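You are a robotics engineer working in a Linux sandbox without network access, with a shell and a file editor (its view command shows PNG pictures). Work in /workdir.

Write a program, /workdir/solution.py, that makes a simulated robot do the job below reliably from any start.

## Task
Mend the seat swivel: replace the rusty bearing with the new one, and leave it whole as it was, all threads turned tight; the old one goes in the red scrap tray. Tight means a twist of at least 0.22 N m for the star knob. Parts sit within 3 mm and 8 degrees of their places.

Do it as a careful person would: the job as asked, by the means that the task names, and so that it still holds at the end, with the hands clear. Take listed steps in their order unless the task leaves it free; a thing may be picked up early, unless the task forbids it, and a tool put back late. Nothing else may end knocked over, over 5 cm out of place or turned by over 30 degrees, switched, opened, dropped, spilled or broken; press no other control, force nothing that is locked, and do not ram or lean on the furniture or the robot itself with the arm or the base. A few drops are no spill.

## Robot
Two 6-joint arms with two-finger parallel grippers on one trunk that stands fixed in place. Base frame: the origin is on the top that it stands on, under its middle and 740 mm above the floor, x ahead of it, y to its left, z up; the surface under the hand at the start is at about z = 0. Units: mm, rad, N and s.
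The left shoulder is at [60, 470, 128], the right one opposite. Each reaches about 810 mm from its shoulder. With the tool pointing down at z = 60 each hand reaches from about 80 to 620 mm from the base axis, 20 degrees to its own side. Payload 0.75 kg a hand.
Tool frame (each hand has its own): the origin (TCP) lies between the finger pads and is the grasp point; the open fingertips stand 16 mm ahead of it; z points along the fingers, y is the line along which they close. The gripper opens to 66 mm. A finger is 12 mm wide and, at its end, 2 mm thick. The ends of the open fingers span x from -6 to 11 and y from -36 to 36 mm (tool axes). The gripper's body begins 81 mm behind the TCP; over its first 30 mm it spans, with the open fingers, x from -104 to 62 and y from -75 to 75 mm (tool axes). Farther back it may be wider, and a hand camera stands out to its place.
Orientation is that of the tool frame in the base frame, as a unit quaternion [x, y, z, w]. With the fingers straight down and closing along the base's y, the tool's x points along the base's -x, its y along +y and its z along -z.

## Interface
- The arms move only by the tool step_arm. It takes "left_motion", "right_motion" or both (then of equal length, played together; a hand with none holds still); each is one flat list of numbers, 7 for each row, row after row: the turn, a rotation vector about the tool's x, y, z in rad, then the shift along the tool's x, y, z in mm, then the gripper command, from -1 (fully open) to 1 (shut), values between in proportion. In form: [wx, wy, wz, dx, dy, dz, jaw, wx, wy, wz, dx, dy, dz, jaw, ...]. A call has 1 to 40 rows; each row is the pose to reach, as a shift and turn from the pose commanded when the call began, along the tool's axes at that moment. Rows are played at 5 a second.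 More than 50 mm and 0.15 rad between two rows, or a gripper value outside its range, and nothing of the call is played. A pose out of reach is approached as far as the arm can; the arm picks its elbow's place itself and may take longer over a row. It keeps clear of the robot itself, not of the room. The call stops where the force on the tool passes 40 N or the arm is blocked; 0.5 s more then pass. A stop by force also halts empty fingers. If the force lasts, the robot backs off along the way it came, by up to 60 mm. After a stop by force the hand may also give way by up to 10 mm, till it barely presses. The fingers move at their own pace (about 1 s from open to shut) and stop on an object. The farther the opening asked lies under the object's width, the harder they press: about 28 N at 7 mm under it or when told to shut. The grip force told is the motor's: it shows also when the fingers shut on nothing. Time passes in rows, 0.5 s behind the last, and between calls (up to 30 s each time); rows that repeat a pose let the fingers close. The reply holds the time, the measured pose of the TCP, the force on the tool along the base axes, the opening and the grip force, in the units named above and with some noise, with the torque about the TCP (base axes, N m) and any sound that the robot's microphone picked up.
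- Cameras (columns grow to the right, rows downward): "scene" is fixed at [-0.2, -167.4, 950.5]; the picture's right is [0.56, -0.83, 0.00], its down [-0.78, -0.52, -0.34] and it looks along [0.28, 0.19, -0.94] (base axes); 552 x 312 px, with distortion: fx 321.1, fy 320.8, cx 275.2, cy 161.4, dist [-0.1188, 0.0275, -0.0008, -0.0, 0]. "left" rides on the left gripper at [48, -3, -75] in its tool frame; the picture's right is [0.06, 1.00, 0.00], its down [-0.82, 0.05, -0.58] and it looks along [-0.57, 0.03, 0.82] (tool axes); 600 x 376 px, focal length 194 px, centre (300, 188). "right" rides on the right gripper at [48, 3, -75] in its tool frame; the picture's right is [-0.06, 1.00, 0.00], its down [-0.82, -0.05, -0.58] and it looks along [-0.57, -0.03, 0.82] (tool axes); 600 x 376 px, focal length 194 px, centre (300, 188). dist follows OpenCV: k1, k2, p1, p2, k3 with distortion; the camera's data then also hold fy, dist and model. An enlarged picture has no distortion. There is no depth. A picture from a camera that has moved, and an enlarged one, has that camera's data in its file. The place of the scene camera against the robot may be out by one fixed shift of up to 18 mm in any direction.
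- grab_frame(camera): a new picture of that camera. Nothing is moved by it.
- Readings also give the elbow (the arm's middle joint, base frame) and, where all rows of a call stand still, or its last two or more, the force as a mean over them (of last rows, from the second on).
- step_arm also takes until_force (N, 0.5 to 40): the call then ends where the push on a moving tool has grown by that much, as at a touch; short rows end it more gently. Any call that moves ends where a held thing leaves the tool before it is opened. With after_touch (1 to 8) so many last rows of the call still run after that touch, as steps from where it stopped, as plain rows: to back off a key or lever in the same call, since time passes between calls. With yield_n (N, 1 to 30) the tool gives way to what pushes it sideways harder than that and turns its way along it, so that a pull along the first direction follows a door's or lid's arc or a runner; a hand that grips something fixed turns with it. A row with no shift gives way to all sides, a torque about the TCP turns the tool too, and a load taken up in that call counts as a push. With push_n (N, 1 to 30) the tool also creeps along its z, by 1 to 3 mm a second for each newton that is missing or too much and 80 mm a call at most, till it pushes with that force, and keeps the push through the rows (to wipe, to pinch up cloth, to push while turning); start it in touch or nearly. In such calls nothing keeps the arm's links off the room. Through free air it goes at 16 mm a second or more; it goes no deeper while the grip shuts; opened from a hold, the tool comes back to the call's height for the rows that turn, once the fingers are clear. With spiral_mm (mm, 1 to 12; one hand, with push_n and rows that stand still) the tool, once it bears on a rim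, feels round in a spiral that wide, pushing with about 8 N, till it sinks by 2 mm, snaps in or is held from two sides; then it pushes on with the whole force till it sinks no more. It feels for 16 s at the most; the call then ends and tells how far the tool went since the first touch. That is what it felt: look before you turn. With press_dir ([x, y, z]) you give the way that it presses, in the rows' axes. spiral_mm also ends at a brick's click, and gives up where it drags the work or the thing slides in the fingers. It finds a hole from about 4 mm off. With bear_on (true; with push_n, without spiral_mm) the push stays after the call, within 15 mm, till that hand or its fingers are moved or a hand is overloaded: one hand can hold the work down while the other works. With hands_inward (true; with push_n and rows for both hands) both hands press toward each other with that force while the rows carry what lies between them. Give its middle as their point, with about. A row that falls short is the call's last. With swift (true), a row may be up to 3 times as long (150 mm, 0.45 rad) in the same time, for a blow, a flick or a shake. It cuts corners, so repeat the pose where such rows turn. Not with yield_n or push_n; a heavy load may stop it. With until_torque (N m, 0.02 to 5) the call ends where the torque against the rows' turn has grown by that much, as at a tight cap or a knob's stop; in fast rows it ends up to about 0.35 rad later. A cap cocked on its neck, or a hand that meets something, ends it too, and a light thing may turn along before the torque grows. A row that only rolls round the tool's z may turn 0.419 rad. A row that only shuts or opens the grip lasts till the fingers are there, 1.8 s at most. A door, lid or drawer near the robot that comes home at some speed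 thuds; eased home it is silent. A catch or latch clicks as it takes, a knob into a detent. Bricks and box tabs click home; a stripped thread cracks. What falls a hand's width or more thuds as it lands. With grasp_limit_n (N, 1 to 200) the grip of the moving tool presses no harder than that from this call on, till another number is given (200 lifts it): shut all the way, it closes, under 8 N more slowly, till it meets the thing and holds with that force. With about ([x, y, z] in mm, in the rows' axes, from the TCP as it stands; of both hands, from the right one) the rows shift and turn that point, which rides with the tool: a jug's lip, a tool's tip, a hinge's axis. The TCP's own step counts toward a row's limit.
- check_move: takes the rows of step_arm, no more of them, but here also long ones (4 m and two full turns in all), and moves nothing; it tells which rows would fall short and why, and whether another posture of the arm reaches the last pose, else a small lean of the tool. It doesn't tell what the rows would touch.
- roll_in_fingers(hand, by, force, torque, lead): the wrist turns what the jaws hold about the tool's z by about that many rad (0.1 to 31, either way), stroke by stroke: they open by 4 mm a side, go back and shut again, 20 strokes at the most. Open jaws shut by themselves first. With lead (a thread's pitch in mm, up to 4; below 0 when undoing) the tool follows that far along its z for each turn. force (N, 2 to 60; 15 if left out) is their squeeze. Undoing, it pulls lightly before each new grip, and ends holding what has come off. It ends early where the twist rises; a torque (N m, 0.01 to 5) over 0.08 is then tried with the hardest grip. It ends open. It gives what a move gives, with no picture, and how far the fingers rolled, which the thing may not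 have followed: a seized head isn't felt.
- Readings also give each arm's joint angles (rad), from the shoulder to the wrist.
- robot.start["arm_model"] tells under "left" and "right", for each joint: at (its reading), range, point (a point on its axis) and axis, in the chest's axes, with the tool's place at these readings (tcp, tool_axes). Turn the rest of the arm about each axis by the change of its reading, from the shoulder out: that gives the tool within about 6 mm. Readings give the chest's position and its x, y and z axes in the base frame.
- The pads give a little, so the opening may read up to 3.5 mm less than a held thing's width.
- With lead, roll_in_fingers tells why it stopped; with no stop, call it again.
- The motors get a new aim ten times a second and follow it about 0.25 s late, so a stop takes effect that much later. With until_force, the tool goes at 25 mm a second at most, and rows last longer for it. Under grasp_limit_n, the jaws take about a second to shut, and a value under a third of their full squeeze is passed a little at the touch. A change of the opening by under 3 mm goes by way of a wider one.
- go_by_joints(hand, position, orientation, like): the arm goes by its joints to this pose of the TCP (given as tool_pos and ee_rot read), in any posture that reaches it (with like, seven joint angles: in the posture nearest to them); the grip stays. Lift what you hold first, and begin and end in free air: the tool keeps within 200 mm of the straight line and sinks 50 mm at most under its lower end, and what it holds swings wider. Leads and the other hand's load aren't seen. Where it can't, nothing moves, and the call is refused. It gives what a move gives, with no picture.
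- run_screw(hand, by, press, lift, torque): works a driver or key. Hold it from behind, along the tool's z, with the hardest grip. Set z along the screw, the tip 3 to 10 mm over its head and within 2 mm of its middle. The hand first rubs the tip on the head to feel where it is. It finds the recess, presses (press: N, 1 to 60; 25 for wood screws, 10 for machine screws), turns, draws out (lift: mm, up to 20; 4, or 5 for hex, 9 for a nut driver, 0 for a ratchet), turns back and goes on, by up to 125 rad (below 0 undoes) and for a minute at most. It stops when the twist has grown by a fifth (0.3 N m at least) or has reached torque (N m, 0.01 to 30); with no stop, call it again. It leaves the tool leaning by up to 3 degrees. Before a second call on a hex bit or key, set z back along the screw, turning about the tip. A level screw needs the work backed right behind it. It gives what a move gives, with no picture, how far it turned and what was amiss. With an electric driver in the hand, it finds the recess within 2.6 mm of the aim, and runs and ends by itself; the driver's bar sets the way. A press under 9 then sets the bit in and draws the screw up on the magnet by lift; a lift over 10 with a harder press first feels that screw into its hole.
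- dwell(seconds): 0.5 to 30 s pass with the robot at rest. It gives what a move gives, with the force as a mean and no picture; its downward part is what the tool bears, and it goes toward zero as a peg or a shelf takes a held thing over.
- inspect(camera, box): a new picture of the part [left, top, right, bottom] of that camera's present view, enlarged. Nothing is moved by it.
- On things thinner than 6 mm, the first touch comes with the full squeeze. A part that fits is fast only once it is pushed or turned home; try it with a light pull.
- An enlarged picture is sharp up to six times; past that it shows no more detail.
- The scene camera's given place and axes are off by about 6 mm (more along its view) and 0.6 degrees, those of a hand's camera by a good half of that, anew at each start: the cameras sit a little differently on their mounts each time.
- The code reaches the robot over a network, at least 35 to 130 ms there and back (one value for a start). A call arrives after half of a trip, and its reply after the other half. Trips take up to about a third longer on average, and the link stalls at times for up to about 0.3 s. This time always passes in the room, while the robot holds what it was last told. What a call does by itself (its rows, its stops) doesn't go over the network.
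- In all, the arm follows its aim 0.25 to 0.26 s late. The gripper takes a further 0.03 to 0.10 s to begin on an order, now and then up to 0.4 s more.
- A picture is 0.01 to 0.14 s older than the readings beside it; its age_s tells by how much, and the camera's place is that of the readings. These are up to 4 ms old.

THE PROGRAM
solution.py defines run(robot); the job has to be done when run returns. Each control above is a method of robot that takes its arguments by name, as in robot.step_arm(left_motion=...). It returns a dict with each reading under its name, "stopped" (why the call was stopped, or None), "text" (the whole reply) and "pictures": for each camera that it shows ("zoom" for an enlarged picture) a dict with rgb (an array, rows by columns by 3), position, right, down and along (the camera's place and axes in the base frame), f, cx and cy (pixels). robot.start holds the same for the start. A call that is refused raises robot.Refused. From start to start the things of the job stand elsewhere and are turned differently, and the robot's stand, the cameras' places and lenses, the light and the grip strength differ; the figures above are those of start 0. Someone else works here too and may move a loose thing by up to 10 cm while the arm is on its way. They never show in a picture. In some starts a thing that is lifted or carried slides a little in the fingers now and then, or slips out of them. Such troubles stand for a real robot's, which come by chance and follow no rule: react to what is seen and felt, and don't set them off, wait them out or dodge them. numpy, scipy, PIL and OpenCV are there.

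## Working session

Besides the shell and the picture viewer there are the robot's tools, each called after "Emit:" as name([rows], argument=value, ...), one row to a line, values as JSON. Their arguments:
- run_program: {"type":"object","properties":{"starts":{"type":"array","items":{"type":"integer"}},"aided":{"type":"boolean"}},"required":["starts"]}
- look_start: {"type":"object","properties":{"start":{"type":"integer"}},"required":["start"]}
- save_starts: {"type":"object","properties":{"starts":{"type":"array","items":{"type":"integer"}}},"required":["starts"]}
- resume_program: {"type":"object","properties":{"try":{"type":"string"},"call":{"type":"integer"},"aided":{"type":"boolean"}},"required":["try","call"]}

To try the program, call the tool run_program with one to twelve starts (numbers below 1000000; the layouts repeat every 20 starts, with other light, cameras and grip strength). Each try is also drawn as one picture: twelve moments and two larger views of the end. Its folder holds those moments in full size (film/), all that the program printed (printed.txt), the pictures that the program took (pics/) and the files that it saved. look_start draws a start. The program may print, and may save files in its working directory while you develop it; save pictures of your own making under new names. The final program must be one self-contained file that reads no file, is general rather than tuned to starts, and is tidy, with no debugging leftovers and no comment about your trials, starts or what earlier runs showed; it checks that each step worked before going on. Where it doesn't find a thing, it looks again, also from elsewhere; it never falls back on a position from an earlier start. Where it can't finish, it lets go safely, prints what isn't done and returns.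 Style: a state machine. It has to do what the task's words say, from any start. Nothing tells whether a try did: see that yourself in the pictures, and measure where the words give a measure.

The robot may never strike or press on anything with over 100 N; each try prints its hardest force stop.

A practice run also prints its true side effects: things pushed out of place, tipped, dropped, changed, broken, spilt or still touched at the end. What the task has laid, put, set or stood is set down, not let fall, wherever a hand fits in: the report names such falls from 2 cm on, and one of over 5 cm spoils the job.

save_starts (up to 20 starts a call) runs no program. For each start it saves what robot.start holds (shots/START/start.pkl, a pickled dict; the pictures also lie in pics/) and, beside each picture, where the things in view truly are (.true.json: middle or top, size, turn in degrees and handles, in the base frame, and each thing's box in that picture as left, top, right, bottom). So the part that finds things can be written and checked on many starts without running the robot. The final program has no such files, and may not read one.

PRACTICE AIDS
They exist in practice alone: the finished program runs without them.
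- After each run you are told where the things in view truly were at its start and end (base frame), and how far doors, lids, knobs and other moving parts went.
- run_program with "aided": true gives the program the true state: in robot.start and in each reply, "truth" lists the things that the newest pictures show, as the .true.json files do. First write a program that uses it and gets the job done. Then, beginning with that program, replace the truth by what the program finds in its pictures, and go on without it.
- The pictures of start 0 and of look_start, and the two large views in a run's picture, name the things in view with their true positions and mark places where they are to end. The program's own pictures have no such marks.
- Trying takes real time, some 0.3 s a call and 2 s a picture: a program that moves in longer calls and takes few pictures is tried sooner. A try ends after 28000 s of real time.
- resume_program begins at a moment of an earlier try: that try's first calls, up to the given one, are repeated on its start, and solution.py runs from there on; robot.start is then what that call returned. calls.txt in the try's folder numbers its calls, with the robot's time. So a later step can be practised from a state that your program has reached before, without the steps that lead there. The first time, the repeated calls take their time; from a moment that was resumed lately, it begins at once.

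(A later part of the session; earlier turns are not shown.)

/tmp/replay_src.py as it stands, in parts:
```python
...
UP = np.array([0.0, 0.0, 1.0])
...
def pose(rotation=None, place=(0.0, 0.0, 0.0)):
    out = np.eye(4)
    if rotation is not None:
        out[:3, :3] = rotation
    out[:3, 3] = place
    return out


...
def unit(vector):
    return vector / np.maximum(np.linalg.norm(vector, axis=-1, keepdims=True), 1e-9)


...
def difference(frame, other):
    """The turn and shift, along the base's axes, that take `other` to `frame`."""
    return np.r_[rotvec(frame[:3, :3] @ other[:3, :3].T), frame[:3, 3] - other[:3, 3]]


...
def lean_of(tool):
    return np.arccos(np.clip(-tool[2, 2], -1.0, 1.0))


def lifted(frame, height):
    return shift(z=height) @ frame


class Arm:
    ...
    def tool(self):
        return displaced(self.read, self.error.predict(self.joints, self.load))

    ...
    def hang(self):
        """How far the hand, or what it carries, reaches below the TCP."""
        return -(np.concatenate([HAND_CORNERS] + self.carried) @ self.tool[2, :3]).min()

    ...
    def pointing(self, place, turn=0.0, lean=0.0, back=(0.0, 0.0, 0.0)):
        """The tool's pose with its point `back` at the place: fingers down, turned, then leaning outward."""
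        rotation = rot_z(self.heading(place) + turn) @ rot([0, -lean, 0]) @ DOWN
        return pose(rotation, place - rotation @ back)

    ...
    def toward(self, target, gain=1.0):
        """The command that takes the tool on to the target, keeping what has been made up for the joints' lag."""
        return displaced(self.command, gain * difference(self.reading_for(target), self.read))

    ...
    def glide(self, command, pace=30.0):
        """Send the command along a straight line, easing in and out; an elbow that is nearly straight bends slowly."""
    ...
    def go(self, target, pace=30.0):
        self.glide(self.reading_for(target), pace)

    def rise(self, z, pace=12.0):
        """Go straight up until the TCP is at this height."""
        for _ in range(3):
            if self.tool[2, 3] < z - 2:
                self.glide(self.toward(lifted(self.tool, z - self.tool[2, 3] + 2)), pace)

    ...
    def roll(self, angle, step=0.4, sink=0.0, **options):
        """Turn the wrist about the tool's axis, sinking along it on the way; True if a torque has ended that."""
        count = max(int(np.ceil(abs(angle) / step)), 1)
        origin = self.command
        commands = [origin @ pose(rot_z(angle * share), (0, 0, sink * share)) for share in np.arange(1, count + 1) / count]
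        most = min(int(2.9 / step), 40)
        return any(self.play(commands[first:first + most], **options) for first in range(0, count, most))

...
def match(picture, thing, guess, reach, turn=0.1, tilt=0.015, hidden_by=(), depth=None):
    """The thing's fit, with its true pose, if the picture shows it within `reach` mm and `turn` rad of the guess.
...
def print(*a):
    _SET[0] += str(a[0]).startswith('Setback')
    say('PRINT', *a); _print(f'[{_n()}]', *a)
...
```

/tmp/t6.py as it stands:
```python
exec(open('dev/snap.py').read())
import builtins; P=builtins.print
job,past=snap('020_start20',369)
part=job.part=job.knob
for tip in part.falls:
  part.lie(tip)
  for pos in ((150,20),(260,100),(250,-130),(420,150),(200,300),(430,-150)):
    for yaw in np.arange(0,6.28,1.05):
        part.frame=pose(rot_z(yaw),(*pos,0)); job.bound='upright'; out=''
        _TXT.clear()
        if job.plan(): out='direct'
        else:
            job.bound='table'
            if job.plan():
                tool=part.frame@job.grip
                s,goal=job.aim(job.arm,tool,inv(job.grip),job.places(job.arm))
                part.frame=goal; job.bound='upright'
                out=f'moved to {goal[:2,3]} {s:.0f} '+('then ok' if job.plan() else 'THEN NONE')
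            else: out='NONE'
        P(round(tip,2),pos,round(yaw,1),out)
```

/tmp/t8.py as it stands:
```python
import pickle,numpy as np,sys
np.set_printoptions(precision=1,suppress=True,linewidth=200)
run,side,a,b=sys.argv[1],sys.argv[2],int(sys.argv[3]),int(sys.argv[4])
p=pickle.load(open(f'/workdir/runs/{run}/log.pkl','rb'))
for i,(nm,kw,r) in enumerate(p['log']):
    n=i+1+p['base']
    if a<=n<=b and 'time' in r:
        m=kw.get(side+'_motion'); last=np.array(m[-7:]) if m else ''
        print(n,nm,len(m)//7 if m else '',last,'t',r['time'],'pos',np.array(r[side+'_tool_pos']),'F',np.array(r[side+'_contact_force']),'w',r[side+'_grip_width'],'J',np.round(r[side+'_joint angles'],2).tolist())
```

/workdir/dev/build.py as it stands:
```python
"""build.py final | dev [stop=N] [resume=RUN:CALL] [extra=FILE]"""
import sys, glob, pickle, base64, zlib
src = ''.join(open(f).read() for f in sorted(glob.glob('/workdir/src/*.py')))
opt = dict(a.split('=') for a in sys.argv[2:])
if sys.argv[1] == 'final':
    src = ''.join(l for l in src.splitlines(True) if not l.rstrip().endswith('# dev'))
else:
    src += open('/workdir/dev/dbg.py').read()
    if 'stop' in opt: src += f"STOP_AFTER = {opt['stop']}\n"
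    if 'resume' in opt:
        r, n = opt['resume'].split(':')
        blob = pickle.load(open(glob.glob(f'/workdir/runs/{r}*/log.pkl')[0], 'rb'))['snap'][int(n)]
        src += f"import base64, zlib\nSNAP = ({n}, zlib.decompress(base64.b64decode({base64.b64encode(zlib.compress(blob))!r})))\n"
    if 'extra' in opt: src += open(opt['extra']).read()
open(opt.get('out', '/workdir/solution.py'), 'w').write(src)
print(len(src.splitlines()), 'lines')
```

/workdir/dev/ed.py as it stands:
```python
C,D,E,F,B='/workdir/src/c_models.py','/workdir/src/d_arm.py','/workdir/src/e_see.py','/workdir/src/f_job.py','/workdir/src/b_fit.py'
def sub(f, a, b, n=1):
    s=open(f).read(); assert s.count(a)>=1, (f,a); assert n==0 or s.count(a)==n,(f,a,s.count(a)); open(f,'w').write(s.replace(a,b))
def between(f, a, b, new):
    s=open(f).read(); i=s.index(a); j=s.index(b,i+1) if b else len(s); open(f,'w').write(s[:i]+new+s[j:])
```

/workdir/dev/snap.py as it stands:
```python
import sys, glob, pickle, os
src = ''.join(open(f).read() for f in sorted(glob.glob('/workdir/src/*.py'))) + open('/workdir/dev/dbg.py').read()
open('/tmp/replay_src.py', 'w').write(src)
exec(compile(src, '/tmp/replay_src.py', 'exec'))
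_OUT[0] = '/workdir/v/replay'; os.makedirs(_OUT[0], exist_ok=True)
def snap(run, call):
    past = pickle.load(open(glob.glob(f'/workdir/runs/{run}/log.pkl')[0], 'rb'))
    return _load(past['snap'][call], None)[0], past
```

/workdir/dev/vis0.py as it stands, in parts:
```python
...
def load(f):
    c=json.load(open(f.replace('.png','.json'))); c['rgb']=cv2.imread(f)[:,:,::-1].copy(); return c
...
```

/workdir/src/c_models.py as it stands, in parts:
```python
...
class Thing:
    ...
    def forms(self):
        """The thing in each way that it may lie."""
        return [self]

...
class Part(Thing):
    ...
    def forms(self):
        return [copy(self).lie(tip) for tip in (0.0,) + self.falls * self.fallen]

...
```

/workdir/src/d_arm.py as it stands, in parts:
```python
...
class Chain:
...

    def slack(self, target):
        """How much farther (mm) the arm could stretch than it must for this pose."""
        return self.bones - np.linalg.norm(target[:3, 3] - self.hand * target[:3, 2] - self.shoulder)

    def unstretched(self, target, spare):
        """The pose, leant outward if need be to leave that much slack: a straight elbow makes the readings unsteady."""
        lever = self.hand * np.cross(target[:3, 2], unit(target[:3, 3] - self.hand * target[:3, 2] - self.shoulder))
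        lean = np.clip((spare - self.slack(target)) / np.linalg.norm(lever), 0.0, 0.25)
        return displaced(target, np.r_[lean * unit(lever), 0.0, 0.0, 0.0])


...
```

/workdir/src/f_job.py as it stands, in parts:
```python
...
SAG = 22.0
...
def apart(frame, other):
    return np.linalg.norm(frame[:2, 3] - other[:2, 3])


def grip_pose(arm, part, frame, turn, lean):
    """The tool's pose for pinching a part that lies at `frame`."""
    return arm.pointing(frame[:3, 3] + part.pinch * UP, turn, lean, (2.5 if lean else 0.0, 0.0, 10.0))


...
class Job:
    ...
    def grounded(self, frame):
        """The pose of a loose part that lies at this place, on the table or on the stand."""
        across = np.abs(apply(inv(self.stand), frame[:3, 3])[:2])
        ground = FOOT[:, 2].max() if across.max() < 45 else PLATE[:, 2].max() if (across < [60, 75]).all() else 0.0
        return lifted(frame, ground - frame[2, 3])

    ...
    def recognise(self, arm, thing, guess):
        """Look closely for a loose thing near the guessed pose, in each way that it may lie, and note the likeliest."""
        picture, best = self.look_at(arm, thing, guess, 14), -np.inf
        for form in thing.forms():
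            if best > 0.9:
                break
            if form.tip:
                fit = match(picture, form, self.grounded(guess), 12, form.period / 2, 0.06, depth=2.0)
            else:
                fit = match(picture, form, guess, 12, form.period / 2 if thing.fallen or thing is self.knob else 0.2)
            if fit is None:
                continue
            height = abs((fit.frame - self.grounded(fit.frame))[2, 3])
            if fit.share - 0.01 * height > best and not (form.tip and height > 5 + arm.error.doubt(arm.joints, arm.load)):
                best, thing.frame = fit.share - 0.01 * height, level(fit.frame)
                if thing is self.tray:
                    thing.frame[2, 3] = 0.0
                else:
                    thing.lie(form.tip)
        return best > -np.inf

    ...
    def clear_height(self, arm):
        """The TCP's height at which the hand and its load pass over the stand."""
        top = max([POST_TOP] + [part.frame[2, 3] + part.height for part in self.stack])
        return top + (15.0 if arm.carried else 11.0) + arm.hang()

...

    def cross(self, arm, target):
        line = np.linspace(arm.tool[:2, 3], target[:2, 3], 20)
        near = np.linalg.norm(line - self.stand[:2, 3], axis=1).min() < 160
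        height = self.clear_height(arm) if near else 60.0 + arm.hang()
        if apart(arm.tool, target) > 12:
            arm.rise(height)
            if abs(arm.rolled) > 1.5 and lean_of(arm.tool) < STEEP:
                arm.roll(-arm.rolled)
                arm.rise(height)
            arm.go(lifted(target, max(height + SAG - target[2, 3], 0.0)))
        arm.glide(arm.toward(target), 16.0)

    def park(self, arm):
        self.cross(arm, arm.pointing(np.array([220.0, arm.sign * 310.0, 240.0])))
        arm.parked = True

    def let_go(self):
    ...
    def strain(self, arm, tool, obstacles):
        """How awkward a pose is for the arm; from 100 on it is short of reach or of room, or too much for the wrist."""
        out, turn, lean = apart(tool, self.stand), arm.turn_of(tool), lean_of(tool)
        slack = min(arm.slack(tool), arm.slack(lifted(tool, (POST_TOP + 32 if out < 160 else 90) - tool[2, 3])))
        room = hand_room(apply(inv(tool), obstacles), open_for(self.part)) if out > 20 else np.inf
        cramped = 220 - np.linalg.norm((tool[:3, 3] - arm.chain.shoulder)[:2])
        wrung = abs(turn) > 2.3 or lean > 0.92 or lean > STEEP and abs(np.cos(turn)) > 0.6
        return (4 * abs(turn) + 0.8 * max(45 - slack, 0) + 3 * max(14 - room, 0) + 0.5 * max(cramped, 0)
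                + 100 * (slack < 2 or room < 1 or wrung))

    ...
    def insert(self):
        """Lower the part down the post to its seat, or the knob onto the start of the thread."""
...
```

```bash
cd /workdir && python /tmp/t8.py 022_start20 left 470 490 | cut -c1-200; python - <<'EOF'
import pickle
p=pickle.load(open('/workdir/runs/022_start20/log.pkl','rb'))
for i in (-5,-4,-1): print(p['log'][i][2]['text']); print()
print(p['start']['arm_model']['left'] if 'arm_model' in p['start'] else p['start'].keys())
EOF
```

```text
470 step_arm 5 [  0.    0.    0.  -20.8  -2.2 -22.6   1. ] t 695.6 pos [125.8 219.9  72.1] F [-0.3 -0.5 -6.1] w 39.6 J [1.9, -0.17, 0.0, 2.57, -1.0, 1.0, 2.22]
471 step_arm 16 [  0.    1.5  -0.6 -62.2 -19.4 -15.7   1. ] t 699.5 pos [146.6 189.9 129.4] F [-4.5  3.8 -2. ] w 39.6 J [0.84, 0.05, 0.0, 2.06, 0.67, 1.49, 0.8]
472 step_arm 2 [-0.   0.  -0.  -1.1 -2.1 -0.2  1. ] t 700.5 pos [147.8 186.8 128.8] F [-5.3  3.9 -0.8] w 39.6 J [0.83, 0.07, 0.0, 2.04, 0.68, 1.5, 0.8]
474 step_arm 9 [  0.   -0.   -0.  -56.9   2.9  53.5   1. ] t 703.1 pos [152.2 185.2  54.4] F [ 1.  -0.6  2.7] w 39.6 J [0.84, 0.22, 0.0, 2.13, 0.7, 1.29, 0.68]
475 step_arm 5 [-0.  -0.  -0.  -4.9  1.9  6.8  1. ] t 704.7 pos [151.5 186.   46.4] F [1.7 0.5 3.4] w 39.6 J [0.84, 0.23, 0.0, 2.14, 0.7, 1.27, 0.67]
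476 step_arm 5 [-0.  -0.  -0.  -5.2  1.2  6.5  1. ] t 706.3 pos [150.4 187.1  40.5] F [ 2.5  1.6 11.3] w 39.6 J [0.83, 0.25, 0.0, 2.15, 0.7, 1.25, 0.65]
477 step_arm 2 [-0.  -0.  -0.  -2.1  0.4  2.6  1. ] t 707.4 pos [150.3 186.8  40.1] F [ 0.1  5.1 19.5] w 39.6 J [0.83, 0.25, 0.0, 2.15, 0.71, 1.25, 0.65]
479 step_arm 2 [ 0.   0.   0.   2.8 -0.  -2.9  1. ] t 708.6 pos [150.2 186.7  40.3] F [ 3.4  0.3 11.1] w 39.6 J [0.83, 0.25, 0.0, 2.15, 0.71, 1.25, 0.65]
480 step_arm 2 [ 0.  0.  0.  0.  0.  0. -1.] t 710.0 pos [148.9 186.8  38.6] F [ 0.4 -0.5  2.9] w 65.7 J [0.84, 0.25, 0.0, 2.15, 0.7, 1.25, 0.65]
481 step_arm 7 [ -0.    0.    0.   38.2   0.4 -37.7  -1. ] t 712.0 pos [144.6 190.9  84.1] F [ 0.2 -0.5 -5.7] w 65.7 J [0.84, 0.14, 0.0, 2.12, 0.68, 1.38, 0.74]
482 step_arm 2 [-0.   0.   0.   5.8  0.  -5.6 -1. ] t 712.9 pos [144.7 191.   92.2] F [ 0.  -1.  -5.7] w 65.7 J [0.84, 0.12, 0.0, 2.11, 0.67, 1.4, 0.76]
484 step_arm 20 [ 1.5 -0.  -1.8  9.8 18.9 17.4 -1. ] t 723.5 pos [130.9 200.3  92.1] F [ 2.8 -4.9  1.3] w 65.7 J [1.29, -0.5, 0.0, 2.69, 0.14, 0.28, 3.06]
485 step_arm 8 [ -0.   -0.    0.   38.3   9.2 -47.4  -1. ] t 724.8 pos [129.2 201.2  98.6] F [ 0.9 -2.3  2.9] w 65.7 J [1.29, -0.53, 0.0, 2.67, 0.14, 0.32, 3.04]
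486 step_arm 7 [ -0.    0.    0.   34.2   7.9 -42.7  -1. ] t 726.2 pos [127.  203.2 101.2] F [ 0.3 -2.6  2.5] w 65.7 J [1.28, -0.52, 0.0, 2.64, 0.14, 0.4, 3.05]
487 step_arm 7 [ -0.   -0.    0.   30.5   7.5 -42.3  -1. ] t 727.6 pos [125.4 206.3 104.5] F [ 0.8 -4.   1. ] w 65.7 J [1.28, -0.52, 0.0, 2.6, 0.13, 0.49, 3.06]
488 step_arm 7 [ -0.   -0.    0.   26.5   6.9 -41.3  -1. ] t 729.1 pos [121.9 207.7 114.1] F [-0.4 -0.1 -2.6] w 65.7 J [1.28, -0.52, 0.0, 2.54, 0.13, 0.62, 3.06]
time: 723.5
left_tool_pos: [130.9, 200.3, 92.1]
left_ee_rot: [0.766, -0.549, 0.251, 0.222]
left_contact_force: [2.8, -4.9, 1.3]
left_wrist_torque: [0.24, 0.17, 0.01]
left_grip_width: 65.7
left_gripper_force: 0.0
left_joint angles: [1.286, -0.503, 0.0, 2.688, 0.141, 0.278, 3.06]
left_elbow: [34.0, 559.1, 419.9]
left hand out of reach, approached as far as the arm can: row 15 (row 15: joint 6 at its end (1 is at the shoulder); short by 2.0 mm and 0.087 rad)
right_tool_pos: [220.5, -298.9, 233.9]
right_ee_rot: [-0.393, 0.919, 0.017, 0.012]
right_contact_force: [0.0, -0.3, 0.1]
right_wrist_torque: [-0.01, -0.02, 0.0]
right_grip_width: 43.8
right_gripper_force: 0.0
right_joint angles: [0.798, -0.433, 0.0, 1.976, 0.024, 1.566, -0.012]
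right_elbow: [9.9, -521.0, 425.0]
left joints allow a turn about the tool's z of: [6.109, 0.0]
chest position: [-0.1, 0.0, 128.0]
chest axes: [[1.0, 0.0, 0.0], [0.0, 1.0, 0.0], [0.0, 0.0, 1.0]]

time: 724.8
left_tool_pos: [129.2, 201.2, 98.6]
left_ee_rot: [0.761, -0.558, 0.248, 0.221]
left_contact_force: [0.9, -2.3, 2.9]
left_wrist_torque: [0.18, -0.01, -0.05]
left_grip_width: 65.7
left_gripper_force: 0.1
left_joint angles: [1.286, -0.527, 0.0, 2.672, 0.141, 0.323, 3.044]
left_elbow: [32.0, 565.0, 417.1]
right_tool_pos: [220.5, -298.8, 233.9]
right_ee_rot: [-0.393, 0.919, 0.017, 0.012]
right_contact_force: [-0.6, 0.3, -0.7]
right_wrist_torque: [0.0, -0.03, 0.01]
right_grip_width: 43.8
right_gripper_force: 0.1
right_joint angles: [0.798, -0.433, 0.0, 1.976, 0.024, 1.566, -0.012]
right_elbow: [9.9, -521.0, 425.0]
left joints allow a turn about the tool's z of: [6.109, 0.0]
the left upper arm leant on something, up to 47 N
chest position: [-0.1, 0.0, 128.0]
chest axes: [[1.0, 0.0, 0.0], [0.0, 1.0, 0.0], [0.0, 0.0, 1.0]]
hardest press of base, trunk or arm so far: 46 N
stops so far: 1
stopped in row 4 (left hand): the arm was blocked (upper arm on something outside); the commanded pose is now the measured one

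time: 729.1
left_tool_pos: [121.9, 207.7, 114.1]
left_ee_rot: [0.775, -0.578, 0.178, 0.182]
left_contact_force: [-0.4, -0.1, -2.6]
left_wrist_torque: [-0.23, -0.14, -0.02]
left_grip_width: 65.7
left_gripper_force: 0.1
left_joint angles: [1.285, -0.525, 0.0, 2.543, 0.129, 0.618, 3.06]
left_elbow: [32.0, 565.0, 417.1]
right_tool_pos: [220.5, -298.8, 233.9]
right_ee_rot: [-0.393, 0.919, 0.017, 0.012]
right_contact_force: [-0.2, 0.2, -0.3]
right_wrist_torque: [-0.03, -0.02, -0.04]
right_grip_width: 43.8
right_gripper_force: 0.0
right_joint angles: [0.798, -0.433, 0.0, 1.976, 0.024, 1.566, -0.012]
right_elbow: [9.9, -521.0, 425.0]
left joints allow a turn about the tool's z of: [6.109, 0.0]
the left upper arm leant on something, up to 54 N
chest position: [-0.1, 0.1, 128.0]
chest axes: [[1.0, 0.0, 0.0], [0.0, 1.0, 0.0], [0.0, 0.0, 1.0]]
hardest press of base, trunk or arm so far: 53 N
stops so far: 4
stopped in row 5 (left hand): the arm was blocked (upper arm on something outside); the commanded pose is now the measured one

{'at': [1.06849, 0.43249, 0.0, 0.77336, 0.00105, 1.95163, 1.06203], 'range': [[-3.05433, 3.05433], [-1.81514, 1.22173], [0.0, 0.0], [0.03491, 3.10669], [-3.05433, 3.05433], [-1.8326, 2.19911], [-3.05433, 3.05433]], 'point': [[60.0, 470.0, -48.0], [60.0, 470.0, 0.0], [60.0, 470.0, 0.0], [146.6, 312.4, 247.4], [236.5, 148.6, 318.8], [281.5, 66.8, 354.5], [280.6, 68.2, 249.8]], 'axis': [[0.0, 0.0, -1.0], [0.8765, 0.4815, 0.0], [0.0, 0.0, 0.0], [0.8765, 0.4815, 0.0], [-0.4498, 0.8188, -0.3568], [0.8766, 0.4811, -0.001], [0.0085, -0.0135, 0.9999]], 'slides': [False, False, False, False, False, False, False], 'tcp': [279.9, 69.5, 154.8], 'tool_axes': [[-1.0, 0.006, 0.0078], [0.0061, 0.9999, 0.0134], [-0.0078, 0.0135, -0.9999]]}
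```

View /workdir/runs/022_start20/film.png

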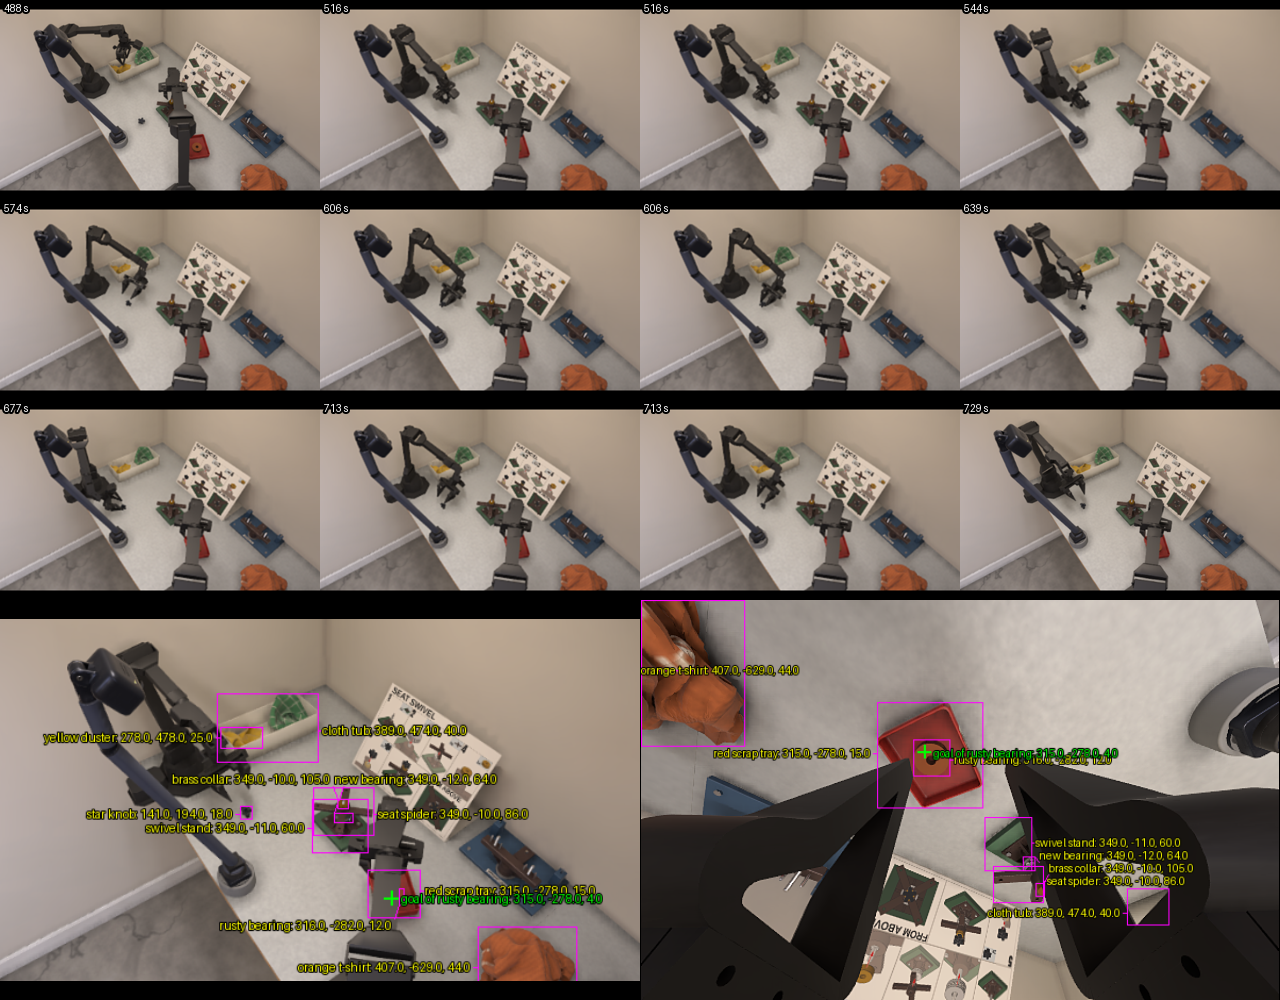

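```bash
cd /workdir && python - <<'EOF'
import sys; sys.path.insert(0,'dev')
from ed import *
between(F,"    def cross(self, arm, target):","    def park(self, arm):",'''    def cross(self, arm, target):
        """A wide turn of the wrist goes by way of its middle, so that it never runs into its end."""
        line = np.linspace(arm.tool[:2, 3], target[:2, 3], 20)
        near = np.linalg.norm(line - self.stand[:2, 3], axis=1).min() < 160
        height = self.clear_height(arm) if near else 60.0 + arm.hang()
        if apart(arm.tool, target) > 12 or turned(arm.tool, target) > 0.7:
            arm.rise(height)
            if abs(arm.rolled) > 1.5 and lean_of(arm.tool) < 0.4:
                arm.roll(-arm.rolled)
                arm.rise(height)
            if turned(arm.tool, target) > 2.0:
                arm.go(arm.pointing(arm.tool[:3, 3] + SAG * UP))
            arm.go(lifted(target, max(height + SAG - target[2, 3], 0.0)))
        arm.glide(arm.toward(target), 16.0)

''')
sub(F,'''def grip_pose(''','''def turned(frame, other):
    return np.linalg.norm(difference(frame, other)[:3])


def grip_pose(''')
sub(F,"""        cramped = 220 - np.linalg.norm((tool[:3, 3] - arm.chain.shoulder)[:2])
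""","""        cramped = 220 - np.linalg.norm(arm.chain.wrist(tool)[:2])
""")
sub(F,"100 * (slack < 2 or room < 1 or wrung))","100 * (slack < 2 or room < 1 or cramped > 45 or wrung))")
sub(D,'''    def slack(self, target):
        """How much farther (mm) the arm could stretch than it must for this pose."""
        return self.bones - np.linalg.norm(target[:3, 3] - self.hand * target[:3, 2] - self.shoulder)
''','''    def wrist(self, target):
        """Where the wrist is from the shoulder, for this pose."""
        return target[:3, 3] - self.hand * target[:3, 2] - self.shoulder

    def slack(self, target):
        """How much farther (mm) the arm could stretch than it must for this pose."""
        return self.bones - np.linalg.norm(self.wrist(target))
''')
sub(D,"unit(target[:3, 3] - self.hand * target[:3, 2] - self.shoulder))","unit(self.wrist(target)))")
sub(F,"""                fit = match(picture, form, self.grounded(guess), 12, form.period / 2, 0.06, depth=2.0)
""","""                turn = thing.forms()[0].period if form.tip == np.pi else form.period
                fit = match(picture, form, self.grounded(guess), 12, turn / 2, 0.06, depth=2.0)
""")
EOF
grep -n "def locate" -A40 src/b_fit.py | head -70; grep -n "def span" -A5 src/b_fit.py; python - <<'EOF'
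import pickle,glob,numpy as np
for f in sorted(glob.glob('/workdir/runs/016*/log.pkl')):
    p=pickle.load(open(f,'rb'))
    L=np.array([r['left_elbow'] for _,_,r in p['log'] if 'left_elbow' in r]); R=np.array([r['right_elbow'] for _,_,r in p['log'] if 'right_elbow' in r])
    print(f[14:26],L[:,1].max(),L[:,0].min(),R[:,1].min(),R[:,0].min())
EOF
```

```text
223:def locate(picture, edges, guess, doubt, steps, blind=None, blur=2.0, keep=3, spacing=4.0):
224-    """Search coarsely, refine the best few poses and return the one with the most outline found."""
225-    fits = [fit_pose(picture, edges, guess, doubt, blind, int(2 * blur + 2), spacing, start)
226-            for start in search(picture, edges, guess, steps, blind, blur, keep)]
227-    return max(fits, key=Fit.merit)
186:def span(extent, step):
187-    return np.linspace(-extent, extent, 2 * int(np.ceil(extent / step)) + 1)
188-
189-
190-def search(picture, edges, guess, steps, blind=None, blur=2.0, keep=3):
191-    """The few poses, out of the guess nudged by each step, whose outlines agree best with the picture."""
016_start11/ 526.1 4.0 -510.1 25.9
016_start12/ 526.9 1.9 -517.1 13.0
016_start20/ 519.2 6.9 -521.0 10.8
016_start23/ 519.1 9.0 -534.9 7.1
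016_start25/ 516.9 11.9 -529.9 8.9
016_start26/ 527.2 3.9 -538.0 9.1
016_start28/ 513.0 17.9 -516.1 5.9
016_start30/ 523.0 11.9 -527.1 -1.1
016_start33/ 541.0 -18.9 -520.0 9.8
016_start37/ 519.1 12.0 -528.1 5.8
016_start4/l 518.0 13.0 -531.9 11.9
016_start9/l 530.9 5.0 -529.9 11.1
```

```bash
cd /workdir && python - <<'EOF'
import sys; sys.path.insert(0,'dev')
from ed import *
sub(F,"np.array([220.0, arm.sign * 310.0, 240.0])","np.array([255.0, arm.sign * 320.0, 235.0])")
EOF
python /tmp/t6.py > /tmp/t6.out; awk '{k=$NF; if ($0 ~ /THEN NONE/) k="THENNONE"; c[$1" "$2$3" "k]++} END {for (x in c) print x, c[x]}' /tmp/t6.out | sort | grep NONE
python dev/build.py dev stop=4 resume=016_start20:364 extra=/tmp/x_tip.py
```

```text
0.96 (430,-150) NONE 2
1.57 (260,100) NONE 2
1.57 (430,-150) NONE 4
3.14 (260,100) NONE 2
3.14 (430,-150) NONE 6
1827 lines
```

Emit:
resume_program(try="016_start20", call=364)

```text
start 20: the program ran to its end; ended at 925 s after 275 calls; force stops 0; side effects: none; picture: runs/023_start20/film.png
truly, at the start (base frame, mm): new bearing middle [274.0, 179.0, 8.0], turned -180.0 degrees; seat spider middle [349.0, -11.0, 86.0], turned -90.0 degrees; brass collar middle [349.0, -11.0, 105.0], turned -90.0 degrees; star knob middle [349.0, -12.0, 121.0], turned -90.0 degrees; rusty bearing middle [349.0, -11.0, 64.0], turned -90.0 degrees; scrap top [315.0, -278.0, 4.0], turned -117.0 degrees; swivel stand middle [349.0, -11.0, 60.0], turned -90.0 degrees; red scrap tray middle [315.0, -278.0, 15.0], turned -117.0 degrees; leaflet middle [645.0, -19.0, 133.0], turned -88.0 degrees
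truly, at the end (base frame, mm): new bearing middle [349.0, -12.0, 64.0], turned -180.0 degrees; seat spider middle [349.0, -10.0, 86.0], turned -90.0 degrees; brass collar middle [349.0, -10.0, 105.0], turned -128.0 degrees; star knob middle [350.0, -10.0, 121.0], turned 50.0 degrees; rusty bearing middle [316.0, -282.0, 12.0], turned -141.0 degrees; scrap top [315.0, -278.0, 4.0], turned -117.0 degrees; red scrap tray middle [315.0, -278.0, 15.0], turned -117.0 degrees; yellow duster middle [278.0, 478.0, 25.0], its own corners [[383.0, 517.0, 5.0], [330.0, 433.0, 29.0], [223.0, 416.0, 39.0], [223.0, 545.0, 61.0]], 21% lying open; cloth tub middle [389.0, 474.0, 40.0], turned -90.0 degrees; green cloth middle [478.0, 483.0, 34.0], its own corners [[509.0, 480.0, 5.0], [454.0, 398.0, 7.0], [545.0, 405.0, 53.0], [494.0, 580.0, 62.0]], 26% lying open; swivel stand middle [349.0, -11.0, 60.0], turned -90.0 degrees; orange t-shirt middle [407.0, -629.0, 44.0], its own corners (two of the hem, then the upper outer ends) [[414.0, -723.0, 3.0], [388.0, -618.0, 2.0], [533.0, -709.0, 12.0], [347.0, -697.0, 1.0]], the middle of its top edge [438.0, -519.0, 4.0], 12% lying open
[519] Setback: the star knob does not go down the post
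[639] left to do: []
[639] real 367 cpu 54 sim 924.8 pics 52
```

```bash
cd /workdir && awk -F'[][]' '$2>=446 && $2<=545' runs/023_start20/say.txt | grep -v "see star knob.*=0.[0-6]" | cut -c1-200
```

```text
[447]   see star knob 167/204=0.82 z -4.9 tint [ 0.   -0.06] off [ -4.56   0.61 -13.72] [ 0.02 -0.52 35.45]
[447]   see star knob tip3.1 275/313=0.88 z 7.7 tint [ 0.   -0.06] off [-0.72  0.47  7.74] [-0.3   0.79 -0.49]
[447] STATE choose star knob table left t 613.2
[447] TIPPED star knob 3.141592653589793
[447] STATE choose star knob table left t 613.2
[447] plan star knob upright strain 21.2 left (np.float64(0.7), np.float64(1.56))
[447] STATE approach star knob upright left t 613.2
[449]   see star knob 174/203=0.86 z -5.6 tint [ 0.01 -0.03] off [ -4.75   0.43 -13.3 ] [ -0.26   0.24 -35.92]
[449]   see star knob tip3.1 282/312=0.90 z 7.2 tint [ 0.01 -0.03] off [-0.71  0.46  7.16] [-0.19  0.98  0.07]
[451]   see star knob 170/205=0.83 z -5.9 tint [ 0.01 -0.04] off [ -3.53  -0.27 -13.02] [ 0.01 -0.06 35.98]
[451]   see star knob tip3.1 287/317=0.91 z 6.7 tint [ 0.01 -0.04] off [ 0.37 -0.29  6.72] [-0.02  0.98  0.  ]
[451] STATE grasp star knob upright left t 623.8
[453] settle 1 [ 0.29 -0.37  0.14] [-0.36 -0.16  0.45] push 3.5
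[454] shut star knob 39.6 [-0.45  0.05 -1.  ]
[454] STATE lift star knob upright left t 633.0
[457]   see star knob tip3.1 286/302=0.95 z 32.8 tint [ 0.01 -0.05] off [-0.04 -0.16 -0.31] [-0.23  0.75  0.24]
[458] STATE carry star knob table left t 637.6
[458] aim star knob table 11.4 [130. 180.   0.]
[461]   see star knob tip1.6 181/186=0.97 z 89.8 tint [0.08 0.  ] off [ 0.38  0.04 -0.03] [ 0.09 -0.45 -0.42]
[461] STATE lay star knob table left t 642.2
[463]   lower 9.0 [ 0.12 -0.93] push 5.2 -0.2 [ 0.  -1.3  3. ]
[464]   lower 4.0 [ 0.46 -0.5 ] push 3.0 2.1 [-0.8  0.5  5.6]
[465]   lower 3.7 [ 0.95 -1.  ] push 7.2 11.0 [-2.4  2.4 14.5]
[466]   eased 15.0 [-0.5 -2.3  5.6] 33.2
[470]   see star knob tip1.6 182/183=0.99 z 4.2 tint [-0.02 -0.07] off [1.04 0.81 4.25] [-0.47 -0.59  0.07]
[470] STATE choose star knob table left t 653.3
[470] plan star knob upright strain 32.9 left (np.float64(0.7), np.float64(1.53))
[470] STATE approach star knob upright left t 653.3
[473]   see star knob tip1.6 161/207=0.78 z 5.1 tint [-0.01 -0.08] off [-3.08  1.44  5.07] [2.25 2.04 0.91]
[475]   see star knob tip1.6 175/207=0.85 z 6.2 tint [-0.01 -0.08] off [ 0.93 -1.44  6.19] [ 0.61  0.32 -1.83]
[475] STATE grasp star knob upright left t 667.4
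[477] settle 1 [ 0.11 -0.21  0.08] [ 0.84 -0.77  0.55] push 5.7
[478] shut star knob 39.6 [ 0.73  1.12 -0.67]
[478] STATE lift star knob upright left t 675.9
[481]   see star knob tip1.6 118/160=0.74 z 28.3 tint [-0.01 -0.07] off [-2.12 -0.62 -4.44] [ 0.16  2.27 -0.02]
[482] STATE carry star knob table left t 680.3
[482] aim star knob table 7.0 [130. 180.   0.]
[485]   see star knob 164/168=0.98 z 91.0 tint [ 0.03 -0.03] off [-2.76 -0.4   1.14] [ 0.08 -2.08  0.2 ]
[485] STATE lay star knob table left t 684.9
[487]   lower 10.6 [ 0.2  -1.93] push 8.7 0.4 [-2.5 -1.7  3. ]
[488]   lower 3.3 [ 0.77 -0.37] push 10.9 2.9 [-1.8 -1.6  5.7]
[489]   lower 3.1 [ 0.69 -0.41] push -1.2 10.0 [-1.5  4.5 12.9]
[490]   eased 1.2 [0.5 0.6 1.8] 28.8
[494]   see star knob 188/198=0.95 z 3.6 tint [-0.01 -0.08] off [-0.45  0.71  0.29] [-0.01 -0.64  0.25]
[494] STATE choose star knob table left t 696.6
[494] plan star knob post strain 14.0 left (np.float64(0.0), np.float64(0.31))
[494] STATE approach star knob post left t 696.6
[497]   see star knob 207/214=0.97 z 4.7 tint [ 0.   -0.05] off [-1.32  2.97  1.1 ] [ 0.73 -0.02 -0.71]
[499]   see star knob 209/215=0.97 z 3.5 tint [ 0.01 -0.06] off [-0.   -0.49 -1.24] [ 0.29 -0.15 -0.02]
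[499] STATE grasp star knob post left t 704.0
[503] settle 3 [-0.15 -0.1  -0.3 ] [-0.01 -0.73  0.86] push 3.6
[504] shut star knob 39.6 [1.04 0.7  0.53]
[504] STATE lift star knob post left t 713.1
[507]   see star knob 166/168=0.99 z 30.7 tint [ 0.02 -0.05] off [-0.41 -0.98 -0.17] [0.23 0.07 0.28]
[507] STATE carry star knob post left t 715.7
[507] held star knob slide 0.2 z -0.7 tilt 0.011
[507] aim star knob post 26.7 [332.44 -14.28 109.5 ]
[512]   see star knob 157/167=0.94 z 134.5 tint [ 0.02 -0.06] off [ 0.03 -0.1  -0.11] [-0.05 -0.2   0.07]
[512] STATE line_up star knob post left t 726.7
[515]   see stand 207/208=1.00
[515] sight left innov [-0.25 -1.04  0.43] [-1.95  0.58 -1.59] left [-0.5   0.02  0.02] J6 -2.8
[515] held star knob slide 0.2 z -0.8 tilt 0.011
[515] STATE insert star knob post left t 729.7
[516]   lower 12.8 [0.14 0.96] push -12.8 -4.6 [-9.7 14.6 -5.6]
[517]   lower 6.3 [1.1 0.9] push -11.7 -3.8 [-8.6 13.9 -4.8]
[518]   lower 3.2 [1.02 0.75] push 15.3 10.9 [  8.4 -11.2   9.9]
[519]   see star knob 161/167=0.96 z 121.3 tint [ 0.03 -0.06] off [-0.08  0.46  0.44] [ 0.3  -0.27  0.35]
[519] inserted star knob over rest 3.6 [1.02 0.75]
[519] PRINT Setback: the star knob does not go down the post
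[519] STATE recover star knob post left t 733.0
[521] STATE carry star knob post left t 735.6
[521] held star knob slide 0.6 z -0.4 tilt 0.017
[521] aim star knob post 30.3 [332.44 -14.28 109.5 ]
[525]   see star knob 155/168=0.92 z 148.1 tint [ 0.02 -0.06] off [ 0.12 -0.33 -0.31] [-0.18  0.05 -0.13]
[525] STATE line_up star knob post left t 739.7
[528]   see stand 195/199=0.98
[528] sight left innov [ 0.03 -0.29 -0.1 ] [-0.64 -0.08  0.39] left [-0.48 -0.03  0.15] J6 -2.8
[533] settle 4 [-1.33 -0.96 -0.37] [-0.09  0.06 -0.47] push 14.6
[534]   see star knob 166/170=0.98 z 125.7 tint [ 0.03 -0.06] off [0.   0.19 0.18] [-0.53 -0.55  0.09]
[535]   see stand 211/212=1.00
[535] sight left innov [-0.06 -0.19  0.05] [-1.06  0.22  0.18] left [-0.42  0.09  0.11] J6 -2.8
[535] held star knob slide 0.6 z -0.5 tilt 0.016
[535] STATE insert star knob post left t 751.9
[536]   lower 11.5 [-0.5   0.43] push -8.0 -4.1 [-4.9  6.6 -5.1]
[537]   lower 8.1 [-0.74  0.39] push -9.2 -4.1 [-5.4  9.  -5.1]
[538]   lower 11.2 [-0.04  0.64] push -12.9 -5.0 [-9.7 13.8 -6. ]
[539]   lower 6.7 [ 0.78 -0.29] push -13.1 -5.0 [-9.5 14.7 -6. ]
[540]   lower -0.0 [-0.35 -1.26] push 8.2 4.9 [ 4.7 -8.9  3.9]
[541]   lower -0.1 [-0.39 -1.25] push 16.6 10.8 [  9.6 -14.    9.8]
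[541] inserted star knob over rest -0.1 [-0.39 -1.25]
[541] STATE screw star knob post left t 758.6
[544] stroke 140.3 12.9 0.07
[545]   eased -16.5 [-9.7 14.4 -9.5] 140.3
```

```bash
cd /workdir && cp -r src dev/src_024 && python dev/build.py dev stop=8
```

```text
1786 lines
```

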